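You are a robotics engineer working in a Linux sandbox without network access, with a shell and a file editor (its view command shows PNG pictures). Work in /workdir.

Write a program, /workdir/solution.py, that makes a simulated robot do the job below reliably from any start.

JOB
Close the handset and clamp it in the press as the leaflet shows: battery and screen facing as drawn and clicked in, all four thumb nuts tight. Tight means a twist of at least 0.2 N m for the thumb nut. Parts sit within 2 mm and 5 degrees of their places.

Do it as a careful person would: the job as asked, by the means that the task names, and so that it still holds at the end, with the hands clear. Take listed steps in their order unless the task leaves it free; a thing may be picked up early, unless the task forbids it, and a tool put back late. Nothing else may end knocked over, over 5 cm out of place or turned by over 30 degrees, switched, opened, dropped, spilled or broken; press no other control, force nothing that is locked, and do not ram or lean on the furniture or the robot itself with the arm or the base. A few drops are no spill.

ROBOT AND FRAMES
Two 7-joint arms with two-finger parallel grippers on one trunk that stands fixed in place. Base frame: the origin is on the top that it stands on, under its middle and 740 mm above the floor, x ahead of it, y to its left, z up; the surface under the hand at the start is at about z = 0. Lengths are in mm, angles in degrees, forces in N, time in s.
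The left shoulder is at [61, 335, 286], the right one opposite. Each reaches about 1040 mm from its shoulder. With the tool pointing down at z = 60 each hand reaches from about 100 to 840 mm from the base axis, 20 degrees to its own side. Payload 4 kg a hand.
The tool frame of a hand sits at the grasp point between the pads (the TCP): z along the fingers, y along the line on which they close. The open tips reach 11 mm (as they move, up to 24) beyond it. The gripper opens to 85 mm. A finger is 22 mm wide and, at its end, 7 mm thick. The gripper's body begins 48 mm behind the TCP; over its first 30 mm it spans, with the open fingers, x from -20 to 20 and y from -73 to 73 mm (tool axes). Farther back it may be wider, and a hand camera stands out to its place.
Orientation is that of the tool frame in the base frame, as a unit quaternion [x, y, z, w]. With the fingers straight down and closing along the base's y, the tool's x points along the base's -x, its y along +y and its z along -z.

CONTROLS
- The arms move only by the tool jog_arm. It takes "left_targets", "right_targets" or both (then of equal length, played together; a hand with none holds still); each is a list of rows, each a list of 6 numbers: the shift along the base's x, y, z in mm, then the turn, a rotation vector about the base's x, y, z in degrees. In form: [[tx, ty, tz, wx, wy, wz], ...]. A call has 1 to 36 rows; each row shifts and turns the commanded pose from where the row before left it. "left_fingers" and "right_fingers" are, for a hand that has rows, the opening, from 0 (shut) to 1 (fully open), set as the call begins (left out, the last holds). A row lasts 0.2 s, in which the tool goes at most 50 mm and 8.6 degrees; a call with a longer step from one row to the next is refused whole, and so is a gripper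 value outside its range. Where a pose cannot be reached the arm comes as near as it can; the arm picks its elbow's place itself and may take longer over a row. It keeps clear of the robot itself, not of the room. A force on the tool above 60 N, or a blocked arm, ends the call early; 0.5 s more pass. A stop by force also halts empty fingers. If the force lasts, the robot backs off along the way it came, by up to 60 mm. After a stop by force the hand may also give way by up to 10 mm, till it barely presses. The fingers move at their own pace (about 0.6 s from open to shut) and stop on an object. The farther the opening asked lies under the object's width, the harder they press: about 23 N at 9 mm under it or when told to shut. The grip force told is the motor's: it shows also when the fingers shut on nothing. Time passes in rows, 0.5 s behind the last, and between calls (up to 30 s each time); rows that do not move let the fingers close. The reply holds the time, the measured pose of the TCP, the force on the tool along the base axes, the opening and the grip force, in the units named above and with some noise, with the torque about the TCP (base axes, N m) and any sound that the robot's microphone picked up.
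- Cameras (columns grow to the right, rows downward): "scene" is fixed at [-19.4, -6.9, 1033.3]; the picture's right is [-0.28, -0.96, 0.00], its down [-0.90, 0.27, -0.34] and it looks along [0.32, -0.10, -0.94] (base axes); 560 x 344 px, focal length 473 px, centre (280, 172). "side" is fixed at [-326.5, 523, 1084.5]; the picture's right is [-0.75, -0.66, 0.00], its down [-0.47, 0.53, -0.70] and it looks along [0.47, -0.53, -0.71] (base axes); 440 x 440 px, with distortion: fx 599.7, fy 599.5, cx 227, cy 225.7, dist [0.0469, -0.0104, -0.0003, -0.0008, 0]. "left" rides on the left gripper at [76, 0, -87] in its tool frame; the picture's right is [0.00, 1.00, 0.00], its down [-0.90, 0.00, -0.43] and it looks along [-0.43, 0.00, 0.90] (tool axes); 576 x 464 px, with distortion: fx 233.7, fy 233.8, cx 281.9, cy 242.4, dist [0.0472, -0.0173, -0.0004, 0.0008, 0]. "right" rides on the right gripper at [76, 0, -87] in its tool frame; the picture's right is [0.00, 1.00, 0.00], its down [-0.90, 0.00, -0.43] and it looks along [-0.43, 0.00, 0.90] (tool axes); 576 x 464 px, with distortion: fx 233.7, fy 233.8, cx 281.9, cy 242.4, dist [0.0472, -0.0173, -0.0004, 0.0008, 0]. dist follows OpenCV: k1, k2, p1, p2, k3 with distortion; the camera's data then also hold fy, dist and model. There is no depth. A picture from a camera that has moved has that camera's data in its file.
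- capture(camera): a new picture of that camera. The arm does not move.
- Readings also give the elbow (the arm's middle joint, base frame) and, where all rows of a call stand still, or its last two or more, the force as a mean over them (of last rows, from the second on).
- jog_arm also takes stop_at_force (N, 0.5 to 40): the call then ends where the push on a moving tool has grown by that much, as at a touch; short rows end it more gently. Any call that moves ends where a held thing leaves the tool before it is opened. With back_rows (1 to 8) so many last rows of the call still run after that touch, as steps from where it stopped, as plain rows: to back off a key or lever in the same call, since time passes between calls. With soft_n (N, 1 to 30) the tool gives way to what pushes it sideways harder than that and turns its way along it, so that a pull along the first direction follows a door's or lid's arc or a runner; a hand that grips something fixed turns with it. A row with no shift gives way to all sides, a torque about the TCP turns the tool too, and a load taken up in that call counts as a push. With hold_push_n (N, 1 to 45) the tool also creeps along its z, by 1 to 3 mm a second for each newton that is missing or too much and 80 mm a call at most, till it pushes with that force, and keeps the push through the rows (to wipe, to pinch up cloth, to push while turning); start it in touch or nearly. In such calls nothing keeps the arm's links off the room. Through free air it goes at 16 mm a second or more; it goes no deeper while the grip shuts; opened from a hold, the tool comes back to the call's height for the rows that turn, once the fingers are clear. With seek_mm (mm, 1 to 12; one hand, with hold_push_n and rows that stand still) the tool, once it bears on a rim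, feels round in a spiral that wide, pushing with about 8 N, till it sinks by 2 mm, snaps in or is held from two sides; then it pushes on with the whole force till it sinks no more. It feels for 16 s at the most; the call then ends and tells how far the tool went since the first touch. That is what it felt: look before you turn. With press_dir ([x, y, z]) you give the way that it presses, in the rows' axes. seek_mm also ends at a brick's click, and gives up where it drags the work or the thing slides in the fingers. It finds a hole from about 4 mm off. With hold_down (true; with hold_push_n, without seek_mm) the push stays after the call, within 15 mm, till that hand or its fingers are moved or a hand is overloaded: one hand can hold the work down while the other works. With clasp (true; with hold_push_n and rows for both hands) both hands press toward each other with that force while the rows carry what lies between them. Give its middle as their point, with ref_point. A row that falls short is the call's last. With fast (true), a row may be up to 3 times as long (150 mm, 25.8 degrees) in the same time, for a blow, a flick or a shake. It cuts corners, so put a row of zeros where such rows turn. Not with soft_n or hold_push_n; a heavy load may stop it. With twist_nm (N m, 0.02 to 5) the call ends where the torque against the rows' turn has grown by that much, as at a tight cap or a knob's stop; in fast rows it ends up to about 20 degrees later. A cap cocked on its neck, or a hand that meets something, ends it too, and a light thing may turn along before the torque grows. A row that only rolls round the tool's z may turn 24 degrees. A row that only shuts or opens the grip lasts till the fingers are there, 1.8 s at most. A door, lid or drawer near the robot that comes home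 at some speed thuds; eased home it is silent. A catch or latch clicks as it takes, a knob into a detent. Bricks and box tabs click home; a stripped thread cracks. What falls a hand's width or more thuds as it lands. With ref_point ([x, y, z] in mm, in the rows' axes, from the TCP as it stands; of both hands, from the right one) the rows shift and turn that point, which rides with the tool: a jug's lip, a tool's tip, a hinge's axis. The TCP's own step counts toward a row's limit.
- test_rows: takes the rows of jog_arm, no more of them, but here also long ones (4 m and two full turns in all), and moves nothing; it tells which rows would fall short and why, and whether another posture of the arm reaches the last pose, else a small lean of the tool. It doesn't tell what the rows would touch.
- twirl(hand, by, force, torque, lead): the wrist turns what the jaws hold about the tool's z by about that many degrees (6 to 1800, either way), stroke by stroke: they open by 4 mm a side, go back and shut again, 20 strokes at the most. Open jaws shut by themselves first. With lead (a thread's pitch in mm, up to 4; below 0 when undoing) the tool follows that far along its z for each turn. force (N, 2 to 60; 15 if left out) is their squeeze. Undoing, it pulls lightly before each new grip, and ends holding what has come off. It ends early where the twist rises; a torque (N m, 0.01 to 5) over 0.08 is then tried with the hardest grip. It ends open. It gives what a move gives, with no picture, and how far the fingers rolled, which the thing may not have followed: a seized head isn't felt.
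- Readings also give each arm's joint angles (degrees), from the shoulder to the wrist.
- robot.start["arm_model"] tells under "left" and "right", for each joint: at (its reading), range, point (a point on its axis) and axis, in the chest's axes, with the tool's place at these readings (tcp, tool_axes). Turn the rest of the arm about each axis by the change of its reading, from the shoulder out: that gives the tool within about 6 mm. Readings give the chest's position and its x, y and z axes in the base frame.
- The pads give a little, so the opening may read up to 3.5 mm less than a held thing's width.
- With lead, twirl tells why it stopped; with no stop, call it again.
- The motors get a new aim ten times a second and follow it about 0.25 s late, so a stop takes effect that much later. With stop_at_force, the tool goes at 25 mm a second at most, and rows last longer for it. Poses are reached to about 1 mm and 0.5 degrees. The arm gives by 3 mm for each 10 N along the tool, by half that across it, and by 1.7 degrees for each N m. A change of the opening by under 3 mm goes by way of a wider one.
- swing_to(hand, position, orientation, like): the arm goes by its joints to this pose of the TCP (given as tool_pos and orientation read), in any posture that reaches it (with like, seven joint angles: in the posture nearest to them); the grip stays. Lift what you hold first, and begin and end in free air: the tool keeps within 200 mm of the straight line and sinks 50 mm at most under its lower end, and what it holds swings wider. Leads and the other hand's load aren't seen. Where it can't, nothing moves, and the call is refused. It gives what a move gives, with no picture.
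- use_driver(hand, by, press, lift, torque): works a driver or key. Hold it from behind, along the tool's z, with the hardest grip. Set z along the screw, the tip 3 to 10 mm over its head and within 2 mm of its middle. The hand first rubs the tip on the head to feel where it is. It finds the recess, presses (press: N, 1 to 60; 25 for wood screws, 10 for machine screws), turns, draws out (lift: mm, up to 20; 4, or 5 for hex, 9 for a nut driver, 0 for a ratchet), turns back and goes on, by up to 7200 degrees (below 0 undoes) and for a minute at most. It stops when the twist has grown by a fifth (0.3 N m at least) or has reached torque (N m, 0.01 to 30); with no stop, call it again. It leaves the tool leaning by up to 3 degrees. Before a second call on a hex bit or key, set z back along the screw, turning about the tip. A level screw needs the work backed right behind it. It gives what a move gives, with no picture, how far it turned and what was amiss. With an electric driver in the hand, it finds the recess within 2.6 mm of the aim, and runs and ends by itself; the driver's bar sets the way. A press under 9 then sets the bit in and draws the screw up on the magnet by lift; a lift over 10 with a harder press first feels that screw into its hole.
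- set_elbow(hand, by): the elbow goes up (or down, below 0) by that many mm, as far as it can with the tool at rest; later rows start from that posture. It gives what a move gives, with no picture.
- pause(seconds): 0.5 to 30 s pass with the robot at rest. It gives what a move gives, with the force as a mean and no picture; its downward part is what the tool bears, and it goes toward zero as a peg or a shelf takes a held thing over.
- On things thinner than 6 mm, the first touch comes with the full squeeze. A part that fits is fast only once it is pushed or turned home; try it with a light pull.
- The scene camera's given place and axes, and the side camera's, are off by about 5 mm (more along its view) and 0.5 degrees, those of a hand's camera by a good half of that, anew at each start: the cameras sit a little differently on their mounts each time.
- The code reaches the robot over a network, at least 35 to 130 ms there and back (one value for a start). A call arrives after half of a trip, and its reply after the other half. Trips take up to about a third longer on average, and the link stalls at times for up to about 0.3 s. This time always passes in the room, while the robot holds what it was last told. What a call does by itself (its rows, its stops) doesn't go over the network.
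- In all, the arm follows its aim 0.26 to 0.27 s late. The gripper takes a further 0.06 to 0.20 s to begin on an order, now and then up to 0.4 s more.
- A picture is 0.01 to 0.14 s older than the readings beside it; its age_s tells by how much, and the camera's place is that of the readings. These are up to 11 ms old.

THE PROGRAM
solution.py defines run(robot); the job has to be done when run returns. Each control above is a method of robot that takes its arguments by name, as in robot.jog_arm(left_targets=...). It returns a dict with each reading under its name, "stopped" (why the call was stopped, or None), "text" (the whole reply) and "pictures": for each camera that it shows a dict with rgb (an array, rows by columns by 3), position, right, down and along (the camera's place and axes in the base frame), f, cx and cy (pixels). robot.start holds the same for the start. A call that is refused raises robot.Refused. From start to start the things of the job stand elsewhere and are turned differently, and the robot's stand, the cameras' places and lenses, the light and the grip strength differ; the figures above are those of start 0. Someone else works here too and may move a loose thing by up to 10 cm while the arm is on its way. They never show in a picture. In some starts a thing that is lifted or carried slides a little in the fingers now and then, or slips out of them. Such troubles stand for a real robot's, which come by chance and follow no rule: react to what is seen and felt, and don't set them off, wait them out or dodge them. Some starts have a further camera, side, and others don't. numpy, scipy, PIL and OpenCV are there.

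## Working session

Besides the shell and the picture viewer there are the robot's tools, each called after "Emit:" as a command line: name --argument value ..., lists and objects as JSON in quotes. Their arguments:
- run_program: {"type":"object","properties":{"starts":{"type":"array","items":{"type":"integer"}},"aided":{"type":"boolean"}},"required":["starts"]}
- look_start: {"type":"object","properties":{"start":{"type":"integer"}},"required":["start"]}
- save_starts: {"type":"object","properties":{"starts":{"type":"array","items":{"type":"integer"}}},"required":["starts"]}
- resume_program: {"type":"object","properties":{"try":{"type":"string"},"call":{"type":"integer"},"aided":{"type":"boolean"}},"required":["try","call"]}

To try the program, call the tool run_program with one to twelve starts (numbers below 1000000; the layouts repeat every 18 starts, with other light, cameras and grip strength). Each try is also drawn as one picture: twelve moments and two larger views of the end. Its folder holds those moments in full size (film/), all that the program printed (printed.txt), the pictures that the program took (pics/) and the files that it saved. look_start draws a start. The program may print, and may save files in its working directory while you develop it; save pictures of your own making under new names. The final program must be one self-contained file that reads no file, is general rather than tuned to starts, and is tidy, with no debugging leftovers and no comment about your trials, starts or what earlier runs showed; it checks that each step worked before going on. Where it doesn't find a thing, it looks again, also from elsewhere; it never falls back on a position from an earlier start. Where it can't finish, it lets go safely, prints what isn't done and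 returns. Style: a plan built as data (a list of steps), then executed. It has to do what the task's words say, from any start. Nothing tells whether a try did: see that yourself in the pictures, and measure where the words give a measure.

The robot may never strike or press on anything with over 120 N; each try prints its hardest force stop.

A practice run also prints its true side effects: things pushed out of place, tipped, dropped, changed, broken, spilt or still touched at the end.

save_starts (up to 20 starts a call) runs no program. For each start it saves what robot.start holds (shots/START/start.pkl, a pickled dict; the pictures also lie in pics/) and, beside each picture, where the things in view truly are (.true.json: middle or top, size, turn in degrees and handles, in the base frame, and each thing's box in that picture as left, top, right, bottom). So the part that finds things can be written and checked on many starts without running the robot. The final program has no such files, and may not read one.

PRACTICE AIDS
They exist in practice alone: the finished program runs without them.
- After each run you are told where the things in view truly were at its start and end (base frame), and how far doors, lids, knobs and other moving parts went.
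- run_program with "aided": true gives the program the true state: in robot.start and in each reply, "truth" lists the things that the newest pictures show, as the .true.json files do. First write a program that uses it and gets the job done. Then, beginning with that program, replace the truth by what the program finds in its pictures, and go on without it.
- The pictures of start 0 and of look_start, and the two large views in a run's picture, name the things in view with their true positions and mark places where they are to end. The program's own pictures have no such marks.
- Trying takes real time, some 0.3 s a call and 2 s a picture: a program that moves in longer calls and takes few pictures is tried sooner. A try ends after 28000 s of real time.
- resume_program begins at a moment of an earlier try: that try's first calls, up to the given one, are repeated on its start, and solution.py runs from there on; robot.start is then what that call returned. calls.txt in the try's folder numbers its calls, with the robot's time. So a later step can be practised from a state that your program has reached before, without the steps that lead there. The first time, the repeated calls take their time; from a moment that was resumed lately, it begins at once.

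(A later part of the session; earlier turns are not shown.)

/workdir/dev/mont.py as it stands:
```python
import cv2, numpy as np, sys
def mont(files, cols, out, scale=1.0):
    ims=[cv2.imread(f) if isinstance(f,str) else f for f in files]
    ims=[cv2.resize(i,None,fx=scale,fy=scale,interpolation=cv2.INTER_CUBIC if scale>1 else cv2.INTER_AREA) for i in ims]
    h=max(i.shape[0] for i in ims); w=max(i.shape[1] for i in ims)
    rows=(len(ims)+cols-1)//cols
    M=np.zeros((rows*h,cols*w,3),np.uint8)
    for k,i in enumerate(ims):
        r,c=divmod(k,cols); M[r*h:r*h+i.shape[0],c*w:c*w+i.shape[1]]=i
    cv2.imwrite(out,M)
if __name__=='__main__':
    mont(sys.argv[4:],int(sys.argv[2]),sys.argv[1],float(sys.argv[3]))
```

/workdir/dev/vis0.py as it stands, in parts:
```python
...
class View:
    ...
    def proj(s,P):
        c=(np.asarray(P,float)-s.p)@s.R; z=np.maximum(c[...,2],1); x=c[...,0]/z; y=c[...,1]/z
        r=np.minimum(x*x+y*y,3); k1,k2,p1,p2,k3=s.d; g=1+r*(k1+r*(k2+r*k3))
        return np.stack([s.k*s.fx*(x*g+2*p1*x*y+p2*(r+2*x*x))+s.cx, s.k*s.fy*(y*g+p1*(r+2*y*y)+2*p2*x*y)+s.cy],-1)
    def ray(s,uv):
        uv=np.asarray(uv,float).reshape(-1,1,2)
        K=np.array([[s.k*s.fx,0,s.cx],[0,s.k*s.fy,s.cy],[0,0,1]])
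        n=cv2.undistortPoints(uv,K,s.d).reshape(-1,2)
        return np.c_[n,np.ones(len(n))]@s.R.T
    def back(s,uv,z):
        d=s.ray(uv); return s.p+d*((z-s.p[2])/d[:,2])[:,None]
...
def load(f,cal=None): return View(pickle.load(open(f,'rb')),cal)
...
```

```bash
cd /workdir; ls runs/004_start2 runs/006_start2; python dev/mont.py dev/a.png 3 1.0 $(ls runs/006_start2/{pole1,pole2,foot,hand_x,hand_y}.png runs/004_start2/{pole1,pole2,foot,hand_x,hand_y}.png 2>/dev/null) shots/1/pics/000_side.png; python - <<'E'
import pickle
d=pickle.load(open('shots/2/start.pkl','rb'))
print({k:v for k,v in d.items() if k not in('pictures','arm_model','text')})
print({k:v for k,v in d['pictures']['right'].items() if k!='rgb'})
E
```

```text
runs/004_start2:
base.pkl
base.png
base2.pkl
base2.png
bat.pkl
bat.png
calls.txt
film.png
hand.pkl
hand.png
leaf_120_-150.pkl
leaf_120_-150.png
leaf_120_-50.pkl
leaf_120_-50.png
leaf_120_150.pkl
leaf_120_150.png
leaf_120_50.pkl
leaf_120_50.png
leaf_190_-150.pkl
leaf_190_-150.png
leaf_190_-50.pkl
leaf_190_-50.png
leaf_190_150.pkl
leaf_190_150.png
leaf_190_50.pkl
leaf_190_50.png
leaf_270_-150.pkl
leaf_270_-150.png
leaf_270_-50.pkl
leaf_270_-50.png
leaf_270_150.pkl
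leaf_270_150.png
leaf_270_50.pkl
leaf_270_50.png
nut.pkl
nut.png
plate.pkl
plate.png
printed.txt
scr.pkl
scr.png
solution.py

runs/006_start2:
calls.txt
film.png
foot.pkl
foot.png
hand_x.pkl
hand_x.png
hand_y.pkl
hand_y.png
hand_y2.pkl
hand_y2.png
knob_side.pkl
knob_side.png
nut_b.pkl
nut_b.png
nut_side.pkl
nut_side.png
pole1.pkl
pole1.png
pole2.pkl
pole2.png
printed.txt
scene.pkl
scene.png
solution.py
v0.pkl
v0.png
{'stopped': None, 'clock': 0.0, 'left_tool_pos': [459.1, 23.2, 247.1], 'left_orientation': [0.0, 1.0, 0.0, 0.0], 'left_contact_force': [0.0, 0.2, 0.8], 'left_ft_torque': [-0.02, 0.03, -0.01], 'left_finger_gap': 85.1, 'left_grasp_force': 0.0, 'left_joint angles': [36.6, 29.1, -1.3, 78.8, 0.6, 72.1, 142.0], 'left_elbow': [228.1, 211.0, 653.1], 'right_tool_pos': [498.6, -373.7, 312.8], 'right_orientation': [-0.001, 1.0, 0.0, 0.001], 'right_contact_force': [0.0, 0.4, 0.8], 'right_ft_torque': [0.0, 0.01, -0.02], 'right_finger_gap': 85.1, 'right_grasp_force': 0.2, 'right_joint angles': [38.0, 29.3, 71.2, 84.8, -27.7, 85.4, -146.9], 'right_elbow': [230.7, -210.0, 652.0], 'chest position': [-0.0, 0.2, 285.8], 'chest axes': [[1.0, 0.0004, 0.0], [-0.0004, 1.0, 0.0], [0.0, 0.0, 1.0]]}
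{'position': array([ 421.8, -373.9,  399.5]), 'right': array([-8.e-04,  1.e+00, -6.e-04]), 'down': array([0.902 , 0.001 , 0.4315]), 'along': array([ 4.315e-01, -2.000e-04, -9.021e-01]), 'f': 233.7, 'cx': 281.9, 'cy': 242.4, 'fy': 233.8, 'dist': array([ 0.0472, -0.0173, -0.0004,  0.0008,  0.    ]), 'model': 'radial', 'age_s': 0.101}
```

View /workdir/dev/a.png

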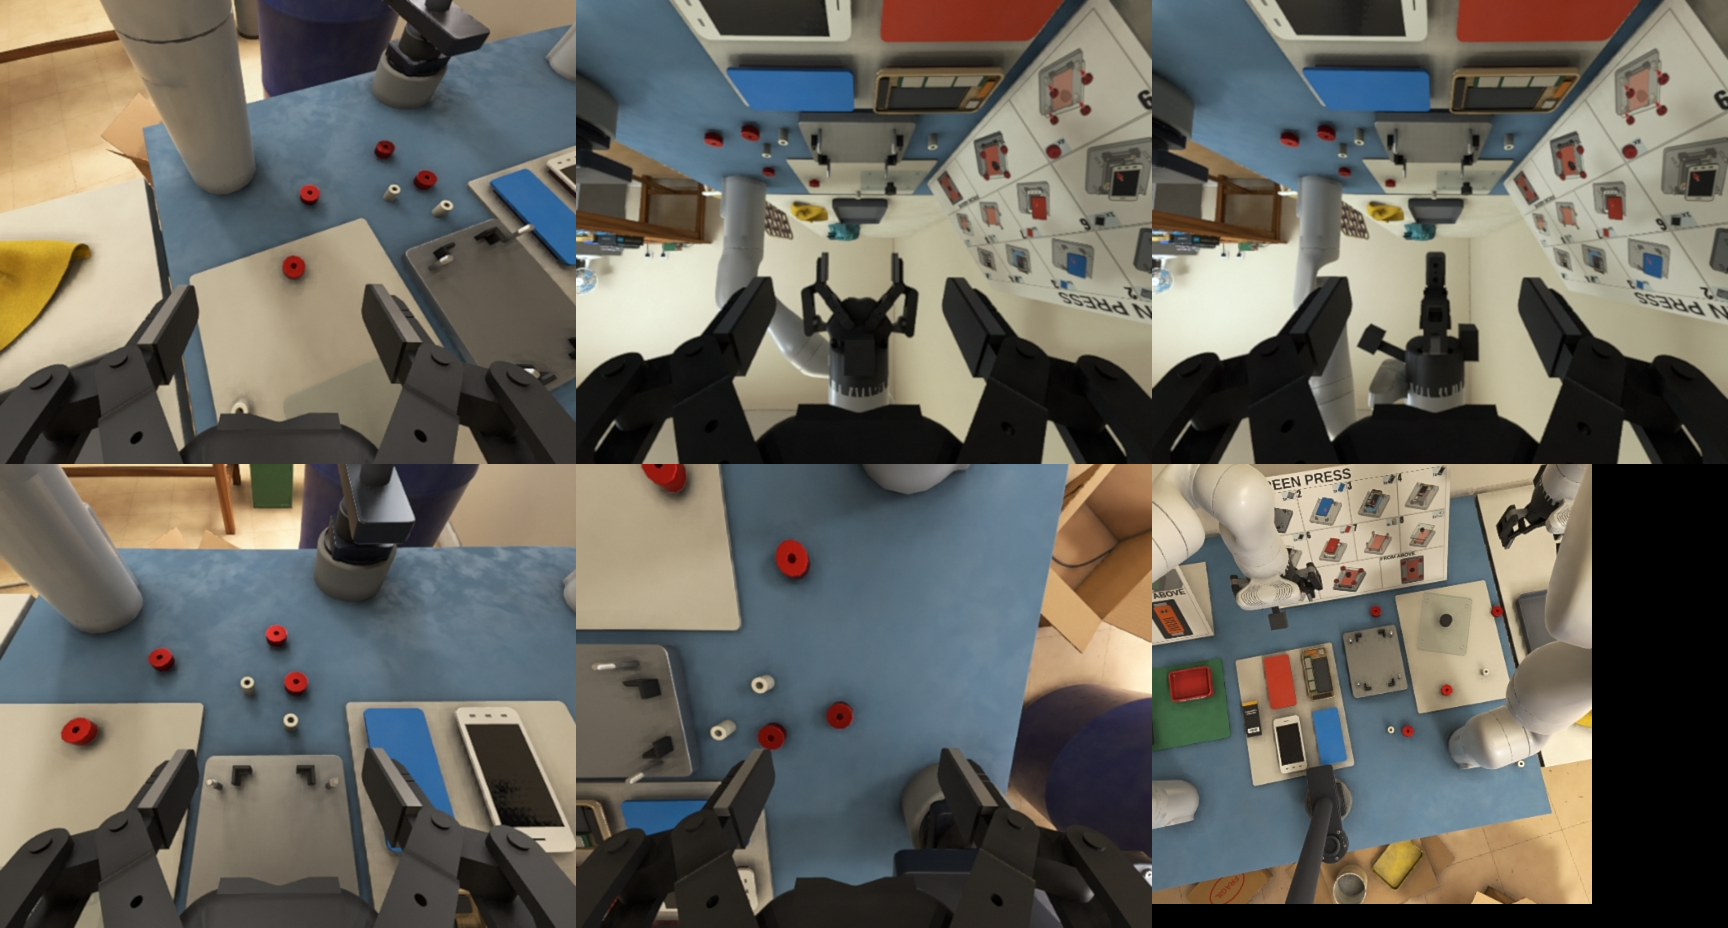

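```bash
cd /workdir; python - <<'E'
import cv2,sys
sys.path.insert(0,'dev')
from mont import mont
a=cv2.imread('runs/006_start2/pole1.png')[0:160,280:460]; b=cv2.imread('runs/006_start2/foot.png')[0:160,340:520]
g=lambda i:(255*(i/255.)**0.6).astype('uint8')
mont([g(a),g(b)],2,'dev/a.png',4)
E
```

```text
(no output)
```

View /workdir/dev/a.png

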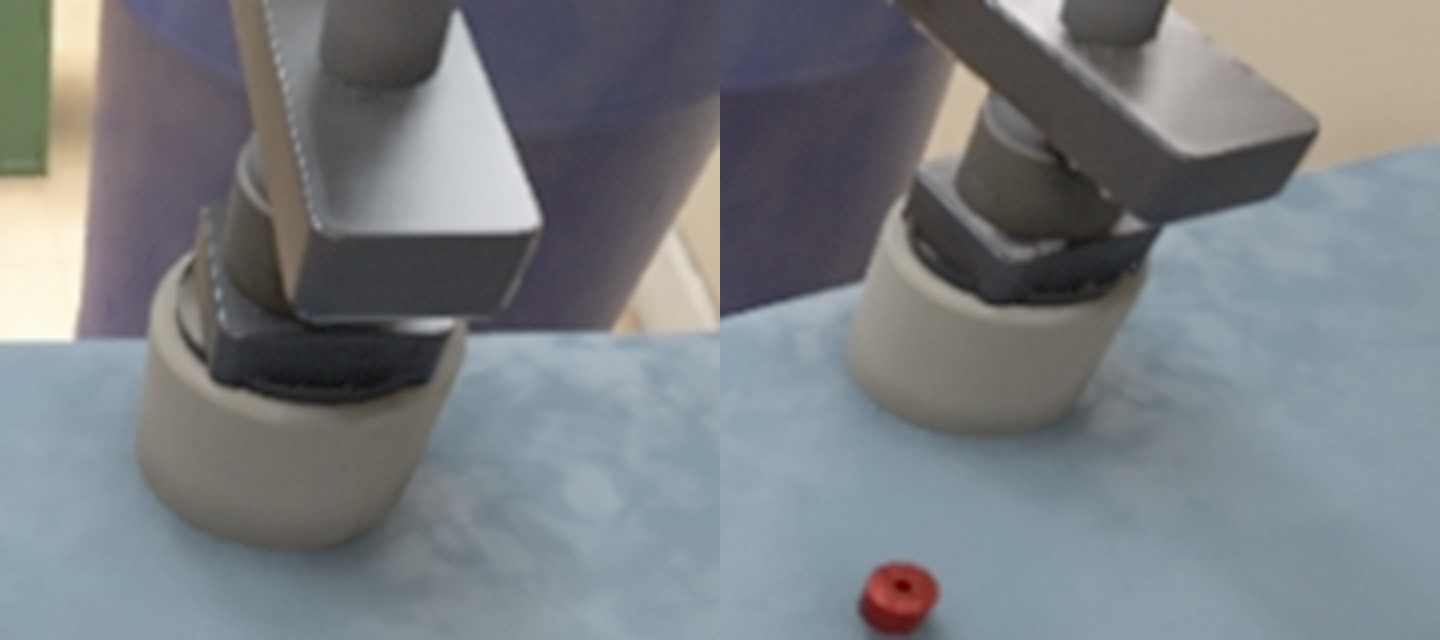

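```bash
cd /workdir; python - <<'E'
import sys; sys.path.insert(0,'dev')
from vis0 import *
cal=np.load('dev/cal005.npy')
a=load('runs/006_start2/pole1.pkl',cal); b=load('runs/006_start2/foot.pkl',cal)
def tri(p,q):
    d=[a.ray([p[0]/4+280,p[1]/4])[0],b.ray([(q[0]-720)/4+340,q[1]/4])[0]]; A=0;B=0
    for v,u in zip((a,b),d):
        u=u/np.linalg.norm(u); M=np.eye(3)-np.outer(u,u); A=A+M; B=B+M@v.p
    return np.linalg.solve(A,B)
for p,q in [((318,235),(1178,157)),((543,228),(1320,127)),((298,315),(1145,222)),((505,312),(1285,195)),((378,62),(1110,22)),((222,335),(1005,262)),((215,385),(988,300))]: print(tri(p,q))
print(a.back([[140/4+280,460/4],[290/4+280,548/4],[405/4+280,485/4]],0))
E
```

```text
[ 67.1  -23.78 103.85]
[ 67.76  27.66 104.16]
[ 68.07 -23.63  87.12]
[71.71 25.9  88.22]
[ -3.64   0.78 105.9 ]
[ 29.67 -32.79  58.46]
[ 29.15 -31.65  44.42]
[[  4.9  -47.46   0.  ]
 [ 48.96   1.31  -0.  ]
 [ 19.31  45.53   0.  ]]
```

```bash
cd /workdir; cat > dev/m1.py <<'E'
import sys; sys.path.insert(0,'dev')
from vis0 import *
from mont import mont
import itertools
def D(g): return float(np.interp(g,[0,20,33,45,59,70,85],[24,24.2,23.3,21.7,19.2,16.4,11.1]))
def blocks(gap):
    g=gap/2; t=D(gap)
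    F=[((t,11,g,g+7),(t-18,11,g,g+7.5)),((t-18,11,g,g+7.5),(t-38,13,g,g+13)),((t-38,13,g,g+13),(t-58,14,g+2,g+31)),((t-44,20,g-2,g+12),(-84,20,4,24)),((t-58,14,g+14,g+31),(-88,14,38,46+.65*g))]
    B=[]
    for s in (1,-1):
        for f in F: B.append(np.array([[x*w,s*y,z] for z,w,a,b in f for x in(-1,1) for y in(a,b)]))
    B.append(np.array(list(itertools.product((-30,30),(-25,25),(-70,-90)))))
    return B
cal=np.load('dev/cal005.npy'); ims=[]
for f in ['005_start2/plate','007_start2/blue_held','008_start2/nut_before','008_start2/s0_before','008_start2/nut_held','008_start2/s0_held']:
    v=load('runs/'+f+'.pkl',cal); r=v.read; R=Rot.from_quat(r['right_orientation']); p=np.array(r['right_tool_pos']); im=(255*(v.rgb[:,:,::-1]/255.)**.6).astype('uint8').copy()
    print(r['right_finger_gap'], R.inv().apply(v.p0-p), (R.inv().as_matrix()@v.R0).round(4).tolist())
    for b in blocks(r['right_finger_gap']):
        b=np.concatenate([b]+[(b[i]*t+b[j]*(1-t))[None] for i in range(8) for j in range(i) for t in(.25,.5,.75)])
        c=(R.apply(b)+p-v.p)@v.R; ok=(c[:,2]>5)&(np.hypot(c[:,0],c[:,1])<1.7*c[:,2])
        uv=v.proj(R.apply(b[ok])+p)
        if len(uv)>2: cv2.polylines(im,[cv2.convexHull(uv.round().astype(np.int32))],True,(0,255,0),1)
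    ims.append(im[220:])
mont(ims,2,'dev/a.png',1.5)
E
python dev/m1.py
```

```text
Traceback (most recent call last):
  File "/workdir/dev/m1.py", line 16, in <module>
    v=load('runs/'+f+'.pkl',cal); r=v.read; R=Rot.from_quat(r['right_orientation']); p=np.array(r['right_tool_pos']); im=(255*(v.rgb[:,:,::-1]/255.)**.6).astype('uint8').copy()
                                                            ~^^^^^^^^^^^^^^^^^^^^^
KeyError: 'right_orientation'
```

View /workdir/dev/a.png

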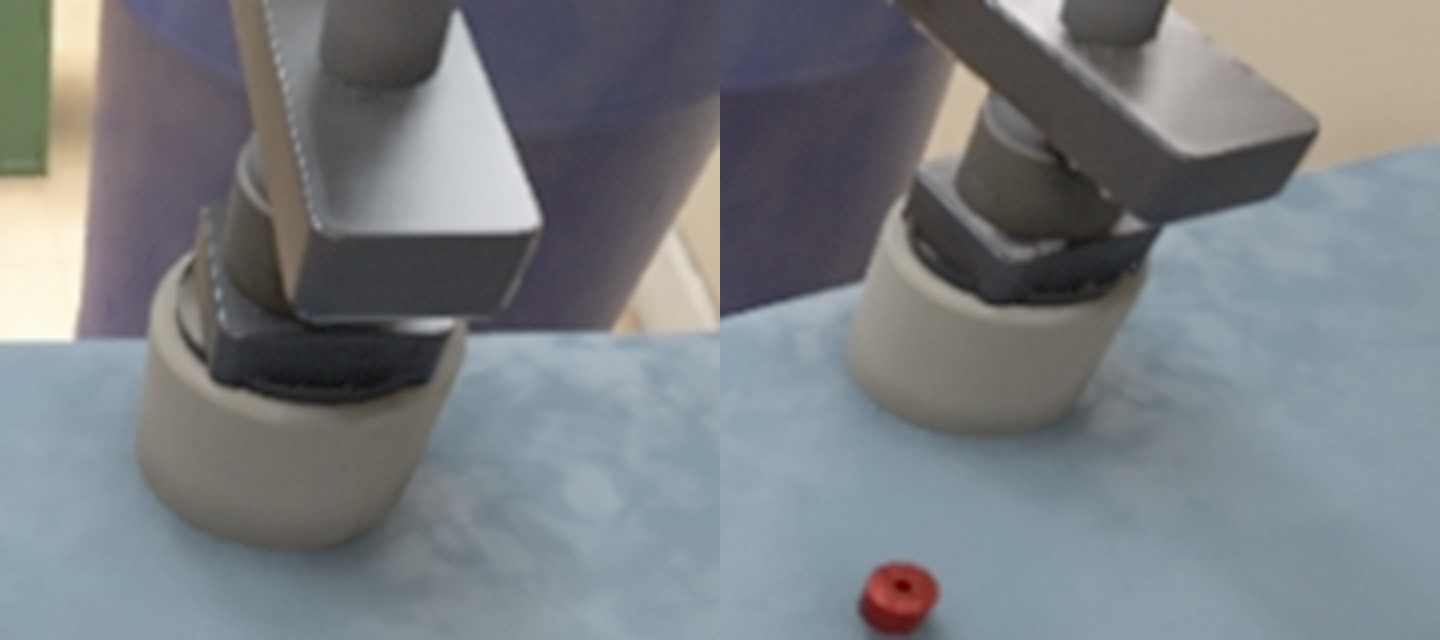

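```bash
cd /workdir; python - <<'E'
import pickle
d=pickle.load(open('runs/008_start2/nut_held.pkl','rb')); print(d['read']); print({k:v for k,v in d.items() if k not in('rgb','read')})
import numpy as np
from scipy.spatial.transform import Rotation as Rot
for s in range(0,36,5):
    d=pickle.load(open(f'shots/{s}/start.pkl','rb')); p=d['pictures']['right']; R=Rot.from_quat(d['right_orientation'])
    print(s,R.inv().apply(p['position']-d['right_tool_pos']).round(1),R.inv().apply(p['along']).round(4),p['f'],p['cx'],p['cy'],p['dist'],p['rgb'].shape)
E
sed -i "s/r=v.read; R=Rot.from_quat(r\['right_orientation'\]); p=np.array(r\['right_tool_pos'\]);/r={'right_finger_gap':{'plate':85,'blue_held':59,'nut_before':44,'s0_before':32,'nut_held':25,'s0_held':13.5}[f.split('\/')[1]]}; a=np.radians(25.5); M=np.array([[0,1,0],[-np.cos(a),0,-np.sin(a)],[-np.sin(a),0,np.cos(a)]]).T; R=Rot.from_matrix(v.R0@M.T); p=v.p0-R.apply([76,0,-87]);/" dev/m1.py; python dev/m1.py >/dev/null
```

```text
{'stopped': None, 'text': 'taken', 'taken': ''}
{'position': array([108.7, -82.1, 189.5]), 'right': array([3.4e-03, 1.0e+00, 1.0e-04]), 'down': array([ 0.904 , -0.0032,  0.4275]), 'along': array([ 0.4275, -0.0013, -0.904 ]), 'f': 233.7, 'cx': 281.9, 'cy': 242.4, 'fy': 233.8, 'dist': array([ 0.0472, -0.0173, -0.0004,  0.0008,  0.    ]), 'model': 'radial', 'age_s': 0.119}
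0 [ 76.5  -0.  -86.8] [-4.303e-01  1.000e-04  9.028e-01] 233.7 281.9 242.4 [ 0.0472 -0.0173 -0.0004  0.0008  0.    ] (464, 576, 3)
5 [ 76.    0.1 -86.7] [-4.301e-01 -3.000e-04  9.029e-01] 233.7 281.9 242.4 [ 0.0472 -0.0173 -0.0004  0.0008  0.    ] (464, 576, 3)
10 [ 76.1   0.2 -86.9] [-4.308e-01  7.000e-04  9.025e-01] 233.7 281.9 242.4 [ 0.0472 -0.0173 -0.0004  0.0008  0.    ] (464, 576, 3)
15 [ 76.7   0.2 -86.8] [-4.313e-01  8.000e-04  9.022e-01] 233.7 281.9 242.4 [ 0.0472 -0.0173 -0.0004  0.0008  0.    ] (464, 576, 3)
20 [ 76.1  -0.6 -86.8] [-4.306e-01  7.000e-04  9.025e-01] 233.7 281.9 242.4 [ 0.0472 -0.0173 -0.0004  0.0008  0.    ] (464, 576, 3)
25 [ 76.6  -0.2 -86.6] [-4.302e-01  4.000e-04  9.028e-01] 233.7 281.9 242.4 [ 0.0472 -0.0173 -0.0004  0.0008  0.    ] (464, 576, 3)
30 [ 76.5  -0.7 -86.6] [-4.293e-01  5.000e-04  9.031e-01] 233.7 281.9 242.4 [ 0.0472 -0.0173 -0.0004  0.0008  0.    ] (464, 576, 3)
35 [ 76.5  -0.1 -86.7] [-4.310e-01  5.000e-04  9.023e-01] 233.7 281.9 242.4 [ 0.0472 -0.0173 -0.0004  0.0008  0.    ] (464, 576, 3)
```

View /workdir/dev/a.png

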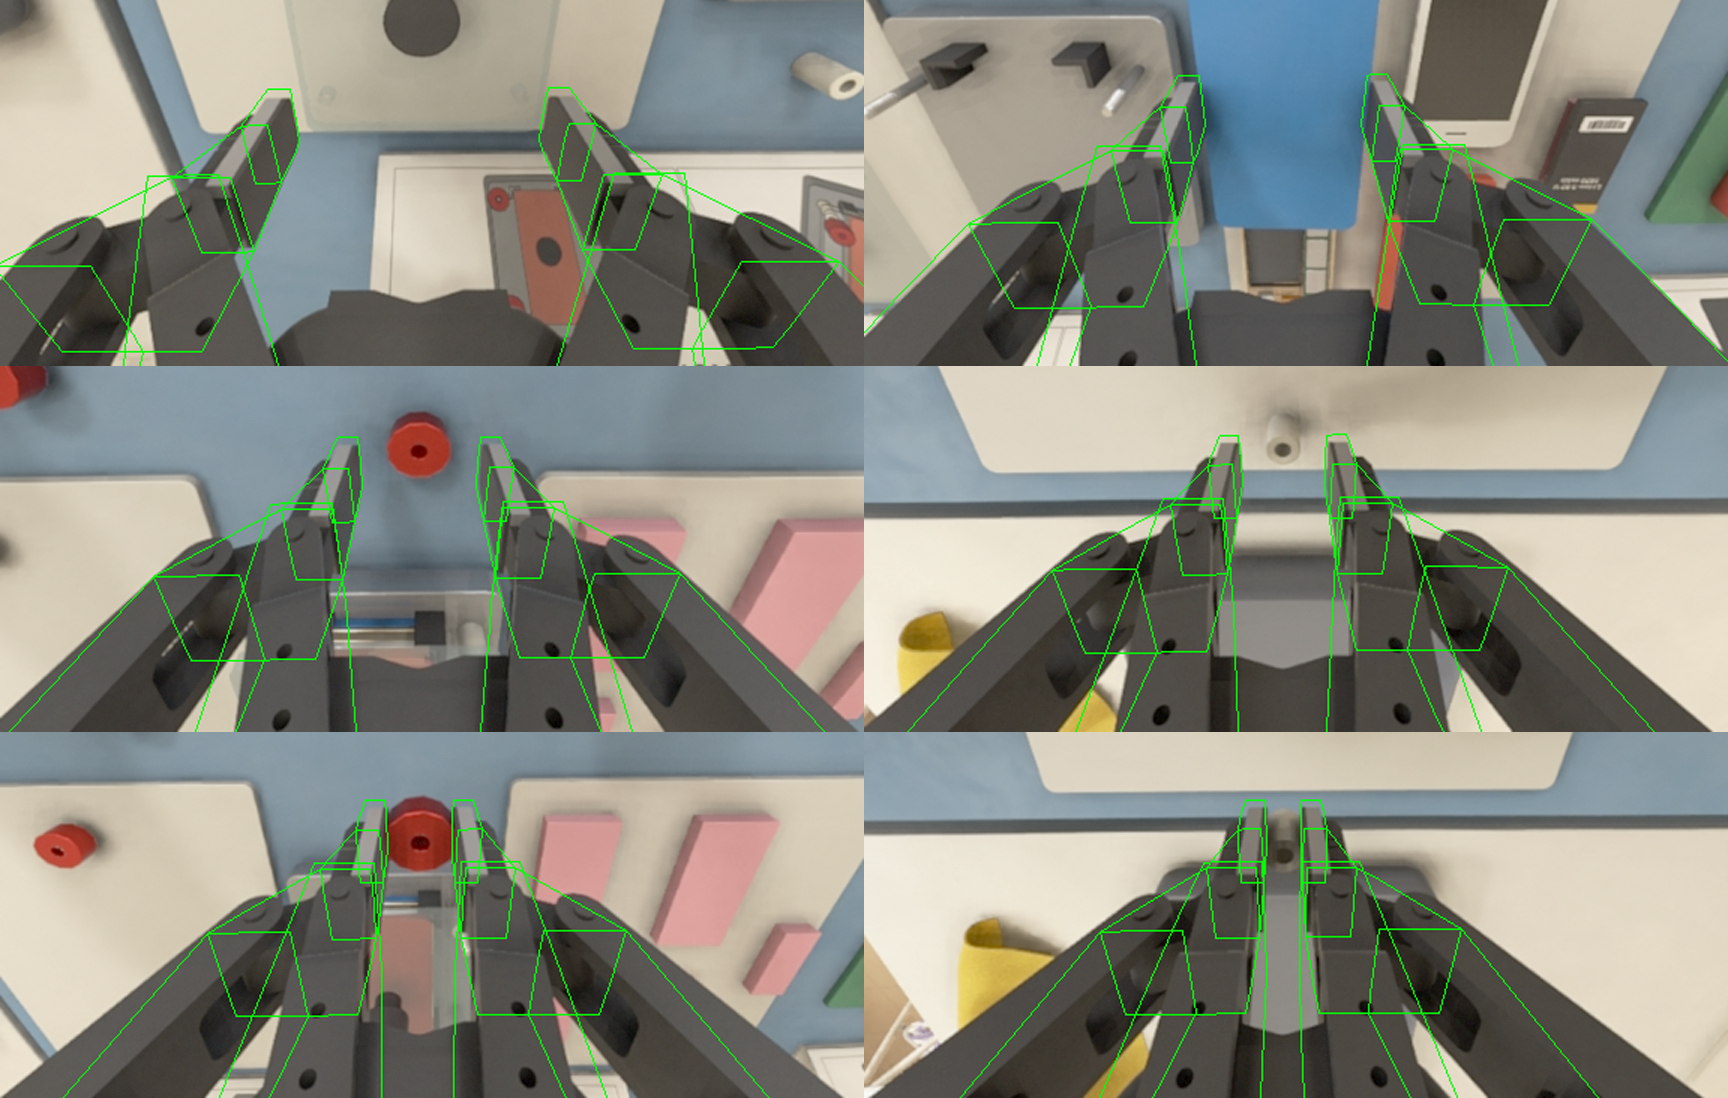

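```bash
cd /workdir; sed -n '/^def run/,$p' runs/007_start2/solution.py; cut -c1-250 runs/007_start2/printed.txt | grep -v '^\[{' | head -70
```

```text
def run(robot):
    x=Y(robot); h='right'
    x.swing('left',[300,480,300],ori(20))
    x.swing(h,[345,-105,150],ori())
    for nm,src,w,clr,dst,zb in [('blue',(280,15),59,0.7,(345,-105),16),('hand',(427,15),59,1.5,(345,-105),20),('bat',(353,180),33,1.5,(345-5.8,-113),22),('scr',(280,105),59,1.0,(345,-105),25)]:
        zp=14+D(w)+clr
        x.to([*src,80],ori(),fingers=w+12); x.z(zp+8); x.fine(src); x.z(zp,step=5); x.p(nm+' at')
        x.grip(w-9); x.p('grip'); x.z(zp+45); x.p('lift'); x.snap(h,nm+'_held')
        x.to([*dst,None]); x.snap(h,nm+'_over'); x.z(zp-14+34); x.fine(dst); x.p('over')
        x.z(zp-14+zb-3,step=2,stop_at_force=4); x.p('down'); print('  bottom z',x.pos(h)[2]-zp+14)
        x.grip(w+7); x.p('open'); x.z(75); x.to([385,-105,None]); x.snap(h,nm+'_placed')
        if nm in('bat','scr'):
            x.to([*dst,60],fingers=0); 
            for f in (3,8,15,25):
                x.z(x.pos(h)[2]-20,step=1.5,stop_at_force=f); x.p(f'push{f}'); print('  tip z',x.pos(h)[2]-24)
                x.z(x.pos(h)[2]+2)
            x.z(75); x.to([385,-105,None],fingers=85); x.snap(h,nm+'_pushed')
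swing t 16.3 left [300.3, 480.4, 299.9] [-0.12 -0.12 20.17] F [-0.8, -0.5, 0.7] T [0.01, -0.01, 0.05] gap 85.1 0.1 J [-30.1, -2.3, 2.2, 110.2, -0.1, 72.0, -167.8]   []
   want [ -32.2    -2.19    0.    110.12   -0.01   72.07 -167.77]
swing t 31.4 right [345.0, -104.9, 150.2] [-0.11  0.23 -0.11] F [0.0, -0.3, 0.3] T [-0.01, 0.01, -0.02] gap 85.1 0.1 J [35.8, 19.8, -2.8, 115.2, 1.3, 45.3, 140.5]   []
   want [ 38.03  19.6    0.   115.51   0.    44.89 141.95]
blue at 38.2 [280.0, 15.7, 33.9] [-0.1  0.2 -0.2] F [0.1, 0.3, -0.9] T [-0.03, 0.0, 0.01] gap 71.3 0.0 []
grip 39.7 [279.9, 15.7, 34.4] [-0.2 -0.1 -0.2] F [-0.5, -0.2, 1.0] T [-0.02, 0.04, -0.02] gap 59.3 37.2 []
lift 40.7 [281.8, 14.5, 80.0] [ 0.   0.1 -0.1] F [0.0, 0.3, 0.6] T [0.0, 0.04, -0.01] gap 59.3 36.9 []
over 46.0 [345.3, -104.9, 53.5] [ 0.   0.1 -0.1] F [-0.4, 0.0, -0.1] T [-0.01, 0.0, 0.03] gap 59.3 37.4 []
down 47.5 [344.8, -104.5, 49.5] [0.  0.2 0. ] F [0.2, -1.1, 1.1] T [0.02, 0.06, 0.06] gap 59.3 37.2 ["stopped in row 5 (right hand): the force on the tool changed by as much as was asked; the commanded pose now lies on the row's line, as far along as
  bottom z 29.599999999999994
open 48.5 [344.9, -104.4, 49.4] [0.  0.2 0. ] F [-0.4, 0.6, 0.0] T [-0.02, 0.01, 0.01] gap 66.1 0.1 []
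hand at 57.0 [425.7, 14.4, 34.8] [0.1 0.1 0. ] F [-0.8, -0.7, -0.1] T [0.0, -0.03, -0.02] gap 70.9 0.1 []
grip 58.2 [425.8, 14.4, 34.8] [0.  0.1 0. ] F [-0.1, 0.0, 0.1] T [-0.02, -0.01, 0.02] gap 58.9 31.2 []
lift 59.1 [426.4, 14.4, 80.8] [0.1 0.1 0. ] F [0.1, -0.4, -0.2] T [0.04, 0.01, 0.02] gap 58.9 30.5 []
over 62.5 [345.0, -105.2, 54.4] [0.1 0.1 0. ] F [0.8, -0.4, -0.4] T [0.02, 0.02, 0.01] gap 58.9 30.3 []
down 65.1 [344.2, -105.3, 40.7] [0.  0.1 0. ] F [0.9, 0.4, 0.2] T [0.0, 0.04, 0.12] gap 58.9 30.6 ["stopped in row 9 (right hand): the force on the tool changed by as much as was asked; the commanded pose now lies on the row's line, as far along as t
  bottom z 20.0
open 66.6 [344.2, -106.0, 40.7] [0.  0.1 0. ] F [-0.5, 0.3, 0.1] T [-0.03, 0.01, -0.04] gap 65.8 0.1 []
bat at 75.8 [353.1, 180.2, 39.1] [0.  0.2 0. ] F [-0.3, 0.6, -0.1] T [0.06, 0.03, -0.03] gap 45.2 0.0 []
grip 77.5 [353.1, 180.3, 39.3] [0.  0.2 0. ] F [0.2, -0.6, -0.2] T [0.01, -0.02, 0.01] gap 32.3 36.8 []
lift 78.4 [353.0, 179.2, 83.3] [0.  0.2 0. ] F [-0.7, 0.3, -0.4] T [0.01, -0.01, 0.0] gap 32.3 36.7 []
over 81.7 [339.1, -113.2, 58.7] [0.  0.2 0. ] F [0.4, -0.1, -0.5] T [0.0, -0.01, 0.01] gap 32.3 36.7 []
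down 83.8 [339.2, -113.1, 49.6] [0.  0.1 0. ] F [-1.0, -0.3, 1.7] T [-0.02, -0.01, 0.02] gap 32.3 36.6 ["stopped in row 8 (right hand): the force on the tool changed by as much as was asked; the commanded pose now lies on the row's line, as far along
  bottom z 24.800000000000004
open 85.2 [339.1, -113.1, 49.5] [-0.1  0.2  0. ] F [0.1, 0.3, 0.0] T [0.0, -0.02, -0.02] gap 40.1 0.1 []
push3 90.4 [338.7, -112.9, 50.9] [-0.1  0.1  0. ] F [0.4, 0.6, 1.3] T [-0.03, 0.0, 0.01] gap 0.0 27.7 ["stopped in row 9 (right hand): the force on the tool changed by as much as was asked; the commanded pose now lies on the row's line, as far along 
  tip z 26.9
push8 92.9 [339.6, -112.9, 49.5] [-0.1  0.1  0. ] F [-0.3, 0.3, 0.5] T [0.04, -0.01, 0.03] gap 0.0 27.9 ['heard: snap', "stopped in row 6 (right hand): the force on the tool changed by as much as was asked; the commanded pose now lies on the row's li
  tip z 25.5
push15 95.6 [338.5, -113.3, 49.4] [-0.1  0.1  0. ] F [-0.9, 0.1, 1.6] T [0.0, -0.03, -0.02] gap 0.0 27.8 ["stopped in row 7 (right hand): the force on the tool changed by as much as was asked; the commanded pose now lies on the row's line, as far alo
  tip z 25.4
push25 98.9 [338.7, -112.8, 49.4] [0. 0. 0.] F [-1.3, -0.8, 3.0] T [0.0, 0.01, -0.01] gap 0.0 28.2 ["stopped in row 10 (right hand): the force on the tool changed by as much as was asked; the commanded pose now lies on the row's line, as far along as
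  tip z 25.4
scr at 108.5 [278.9, 104.3, 33.1] [0.  0.1 0.1] F [0.5, 1.1, -0.4] T [0.01, 0.0, 0.01] gap 71.1 0.0 []
grip 110.2 [278.8, 104.3, 33.3] [0.1 0.1 0.1] F [0.0, 0.2, -1.0] T [0.0, 0.0, -0.04] gap 59.0 37.1 []
lift 111.2 [278.3, 103.1, 79.3] [0.1 0.1 0. ] F [0.8, 0.3, -1.4] T [0.01, 0.01, -0.01] gap 59.0 37.5 []
over 117.2 [345.8, -104.8, 52.9] [0.  0.1 0.1] F [0.4, 0.7, -0.8] T [0.01, 0.01, 0.0] gap 59.0 37.4 []
down 118.3 [345.5, -105.9, 50.5] [0.1 0.  0.1] F [-0.9, 0.5, -0.8] T [0.03, 0.0, -0.01] gap 59.0 37.7 ["stopped in row 3 (right hand): the force on the tool changed by as much as was asked; the commanded pose now lies on the row's line, as far along 
  bottom z 30.299999999999997
open 119.5 [345.6, -105.8, 50.5] [0.1 0.  0. ] F [-0.4, -0.5, 0.0] T [0.02, -0.02, 0.01] gap 66.1 0.1 []
push3 124.8 [344.8, -105.4, 53.8] [-0.1  0.1  0. ] F [0.0, -0.1, -0.4] T [0.02, 0.04, 0.0] gap 0.1 29.9 ['heard: snap', "stopped in row 7 (right hand): the force on the tool changed by as much as was asked; the commanded pose now lies on the row's li
  tip z 29.799999999999997
push8 127.2 [344.5, -105.0, 53.6] [-0.1  0.1  0.1] F [-0.1, -0.6, 2.3] T [-0.01, 0.03, 0.0] gap 0.1 28.1 ["stopped in row 6 (right hand): the force on the tool changed by as much as was asked; the commanded pose now lies on the row's line, as far alo
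  tip z 29.6
push15 130.1 [344.4, -104.8, 53.7] [-0.1  0.1  0. ] F [-0.6, 0.2, 1.7] T [-0.02, 0.01, 0.01] gap 0.1 28.0 ["stopped in row 8 (right hand): the force on the tool changed by as much as was asked; the commanded pose now lies on the row's line, as far al
  tip z 29.700000000000003
push25 133.4 [343.5, -105.8, 53.4] [-0.1  0.1  0. ] F [-0.8, -1.3, 2.9] T [0.02, -0.02, 0.05] gap 0.1 28.4 ["stopped in row 10 (right hand): the force on the tool changed by as much as was asked; the commanded pose now lies on the row's line, as far 
  tip z 29.4
```

```bash
cd /workdir; python dev/mont.py dev/a.png 3 1.0 runs/007_start2/{blue_over,hand_over,bat_over,bat_placed,scr_over,scr_pushed}.png
```

```text
(no output)
```

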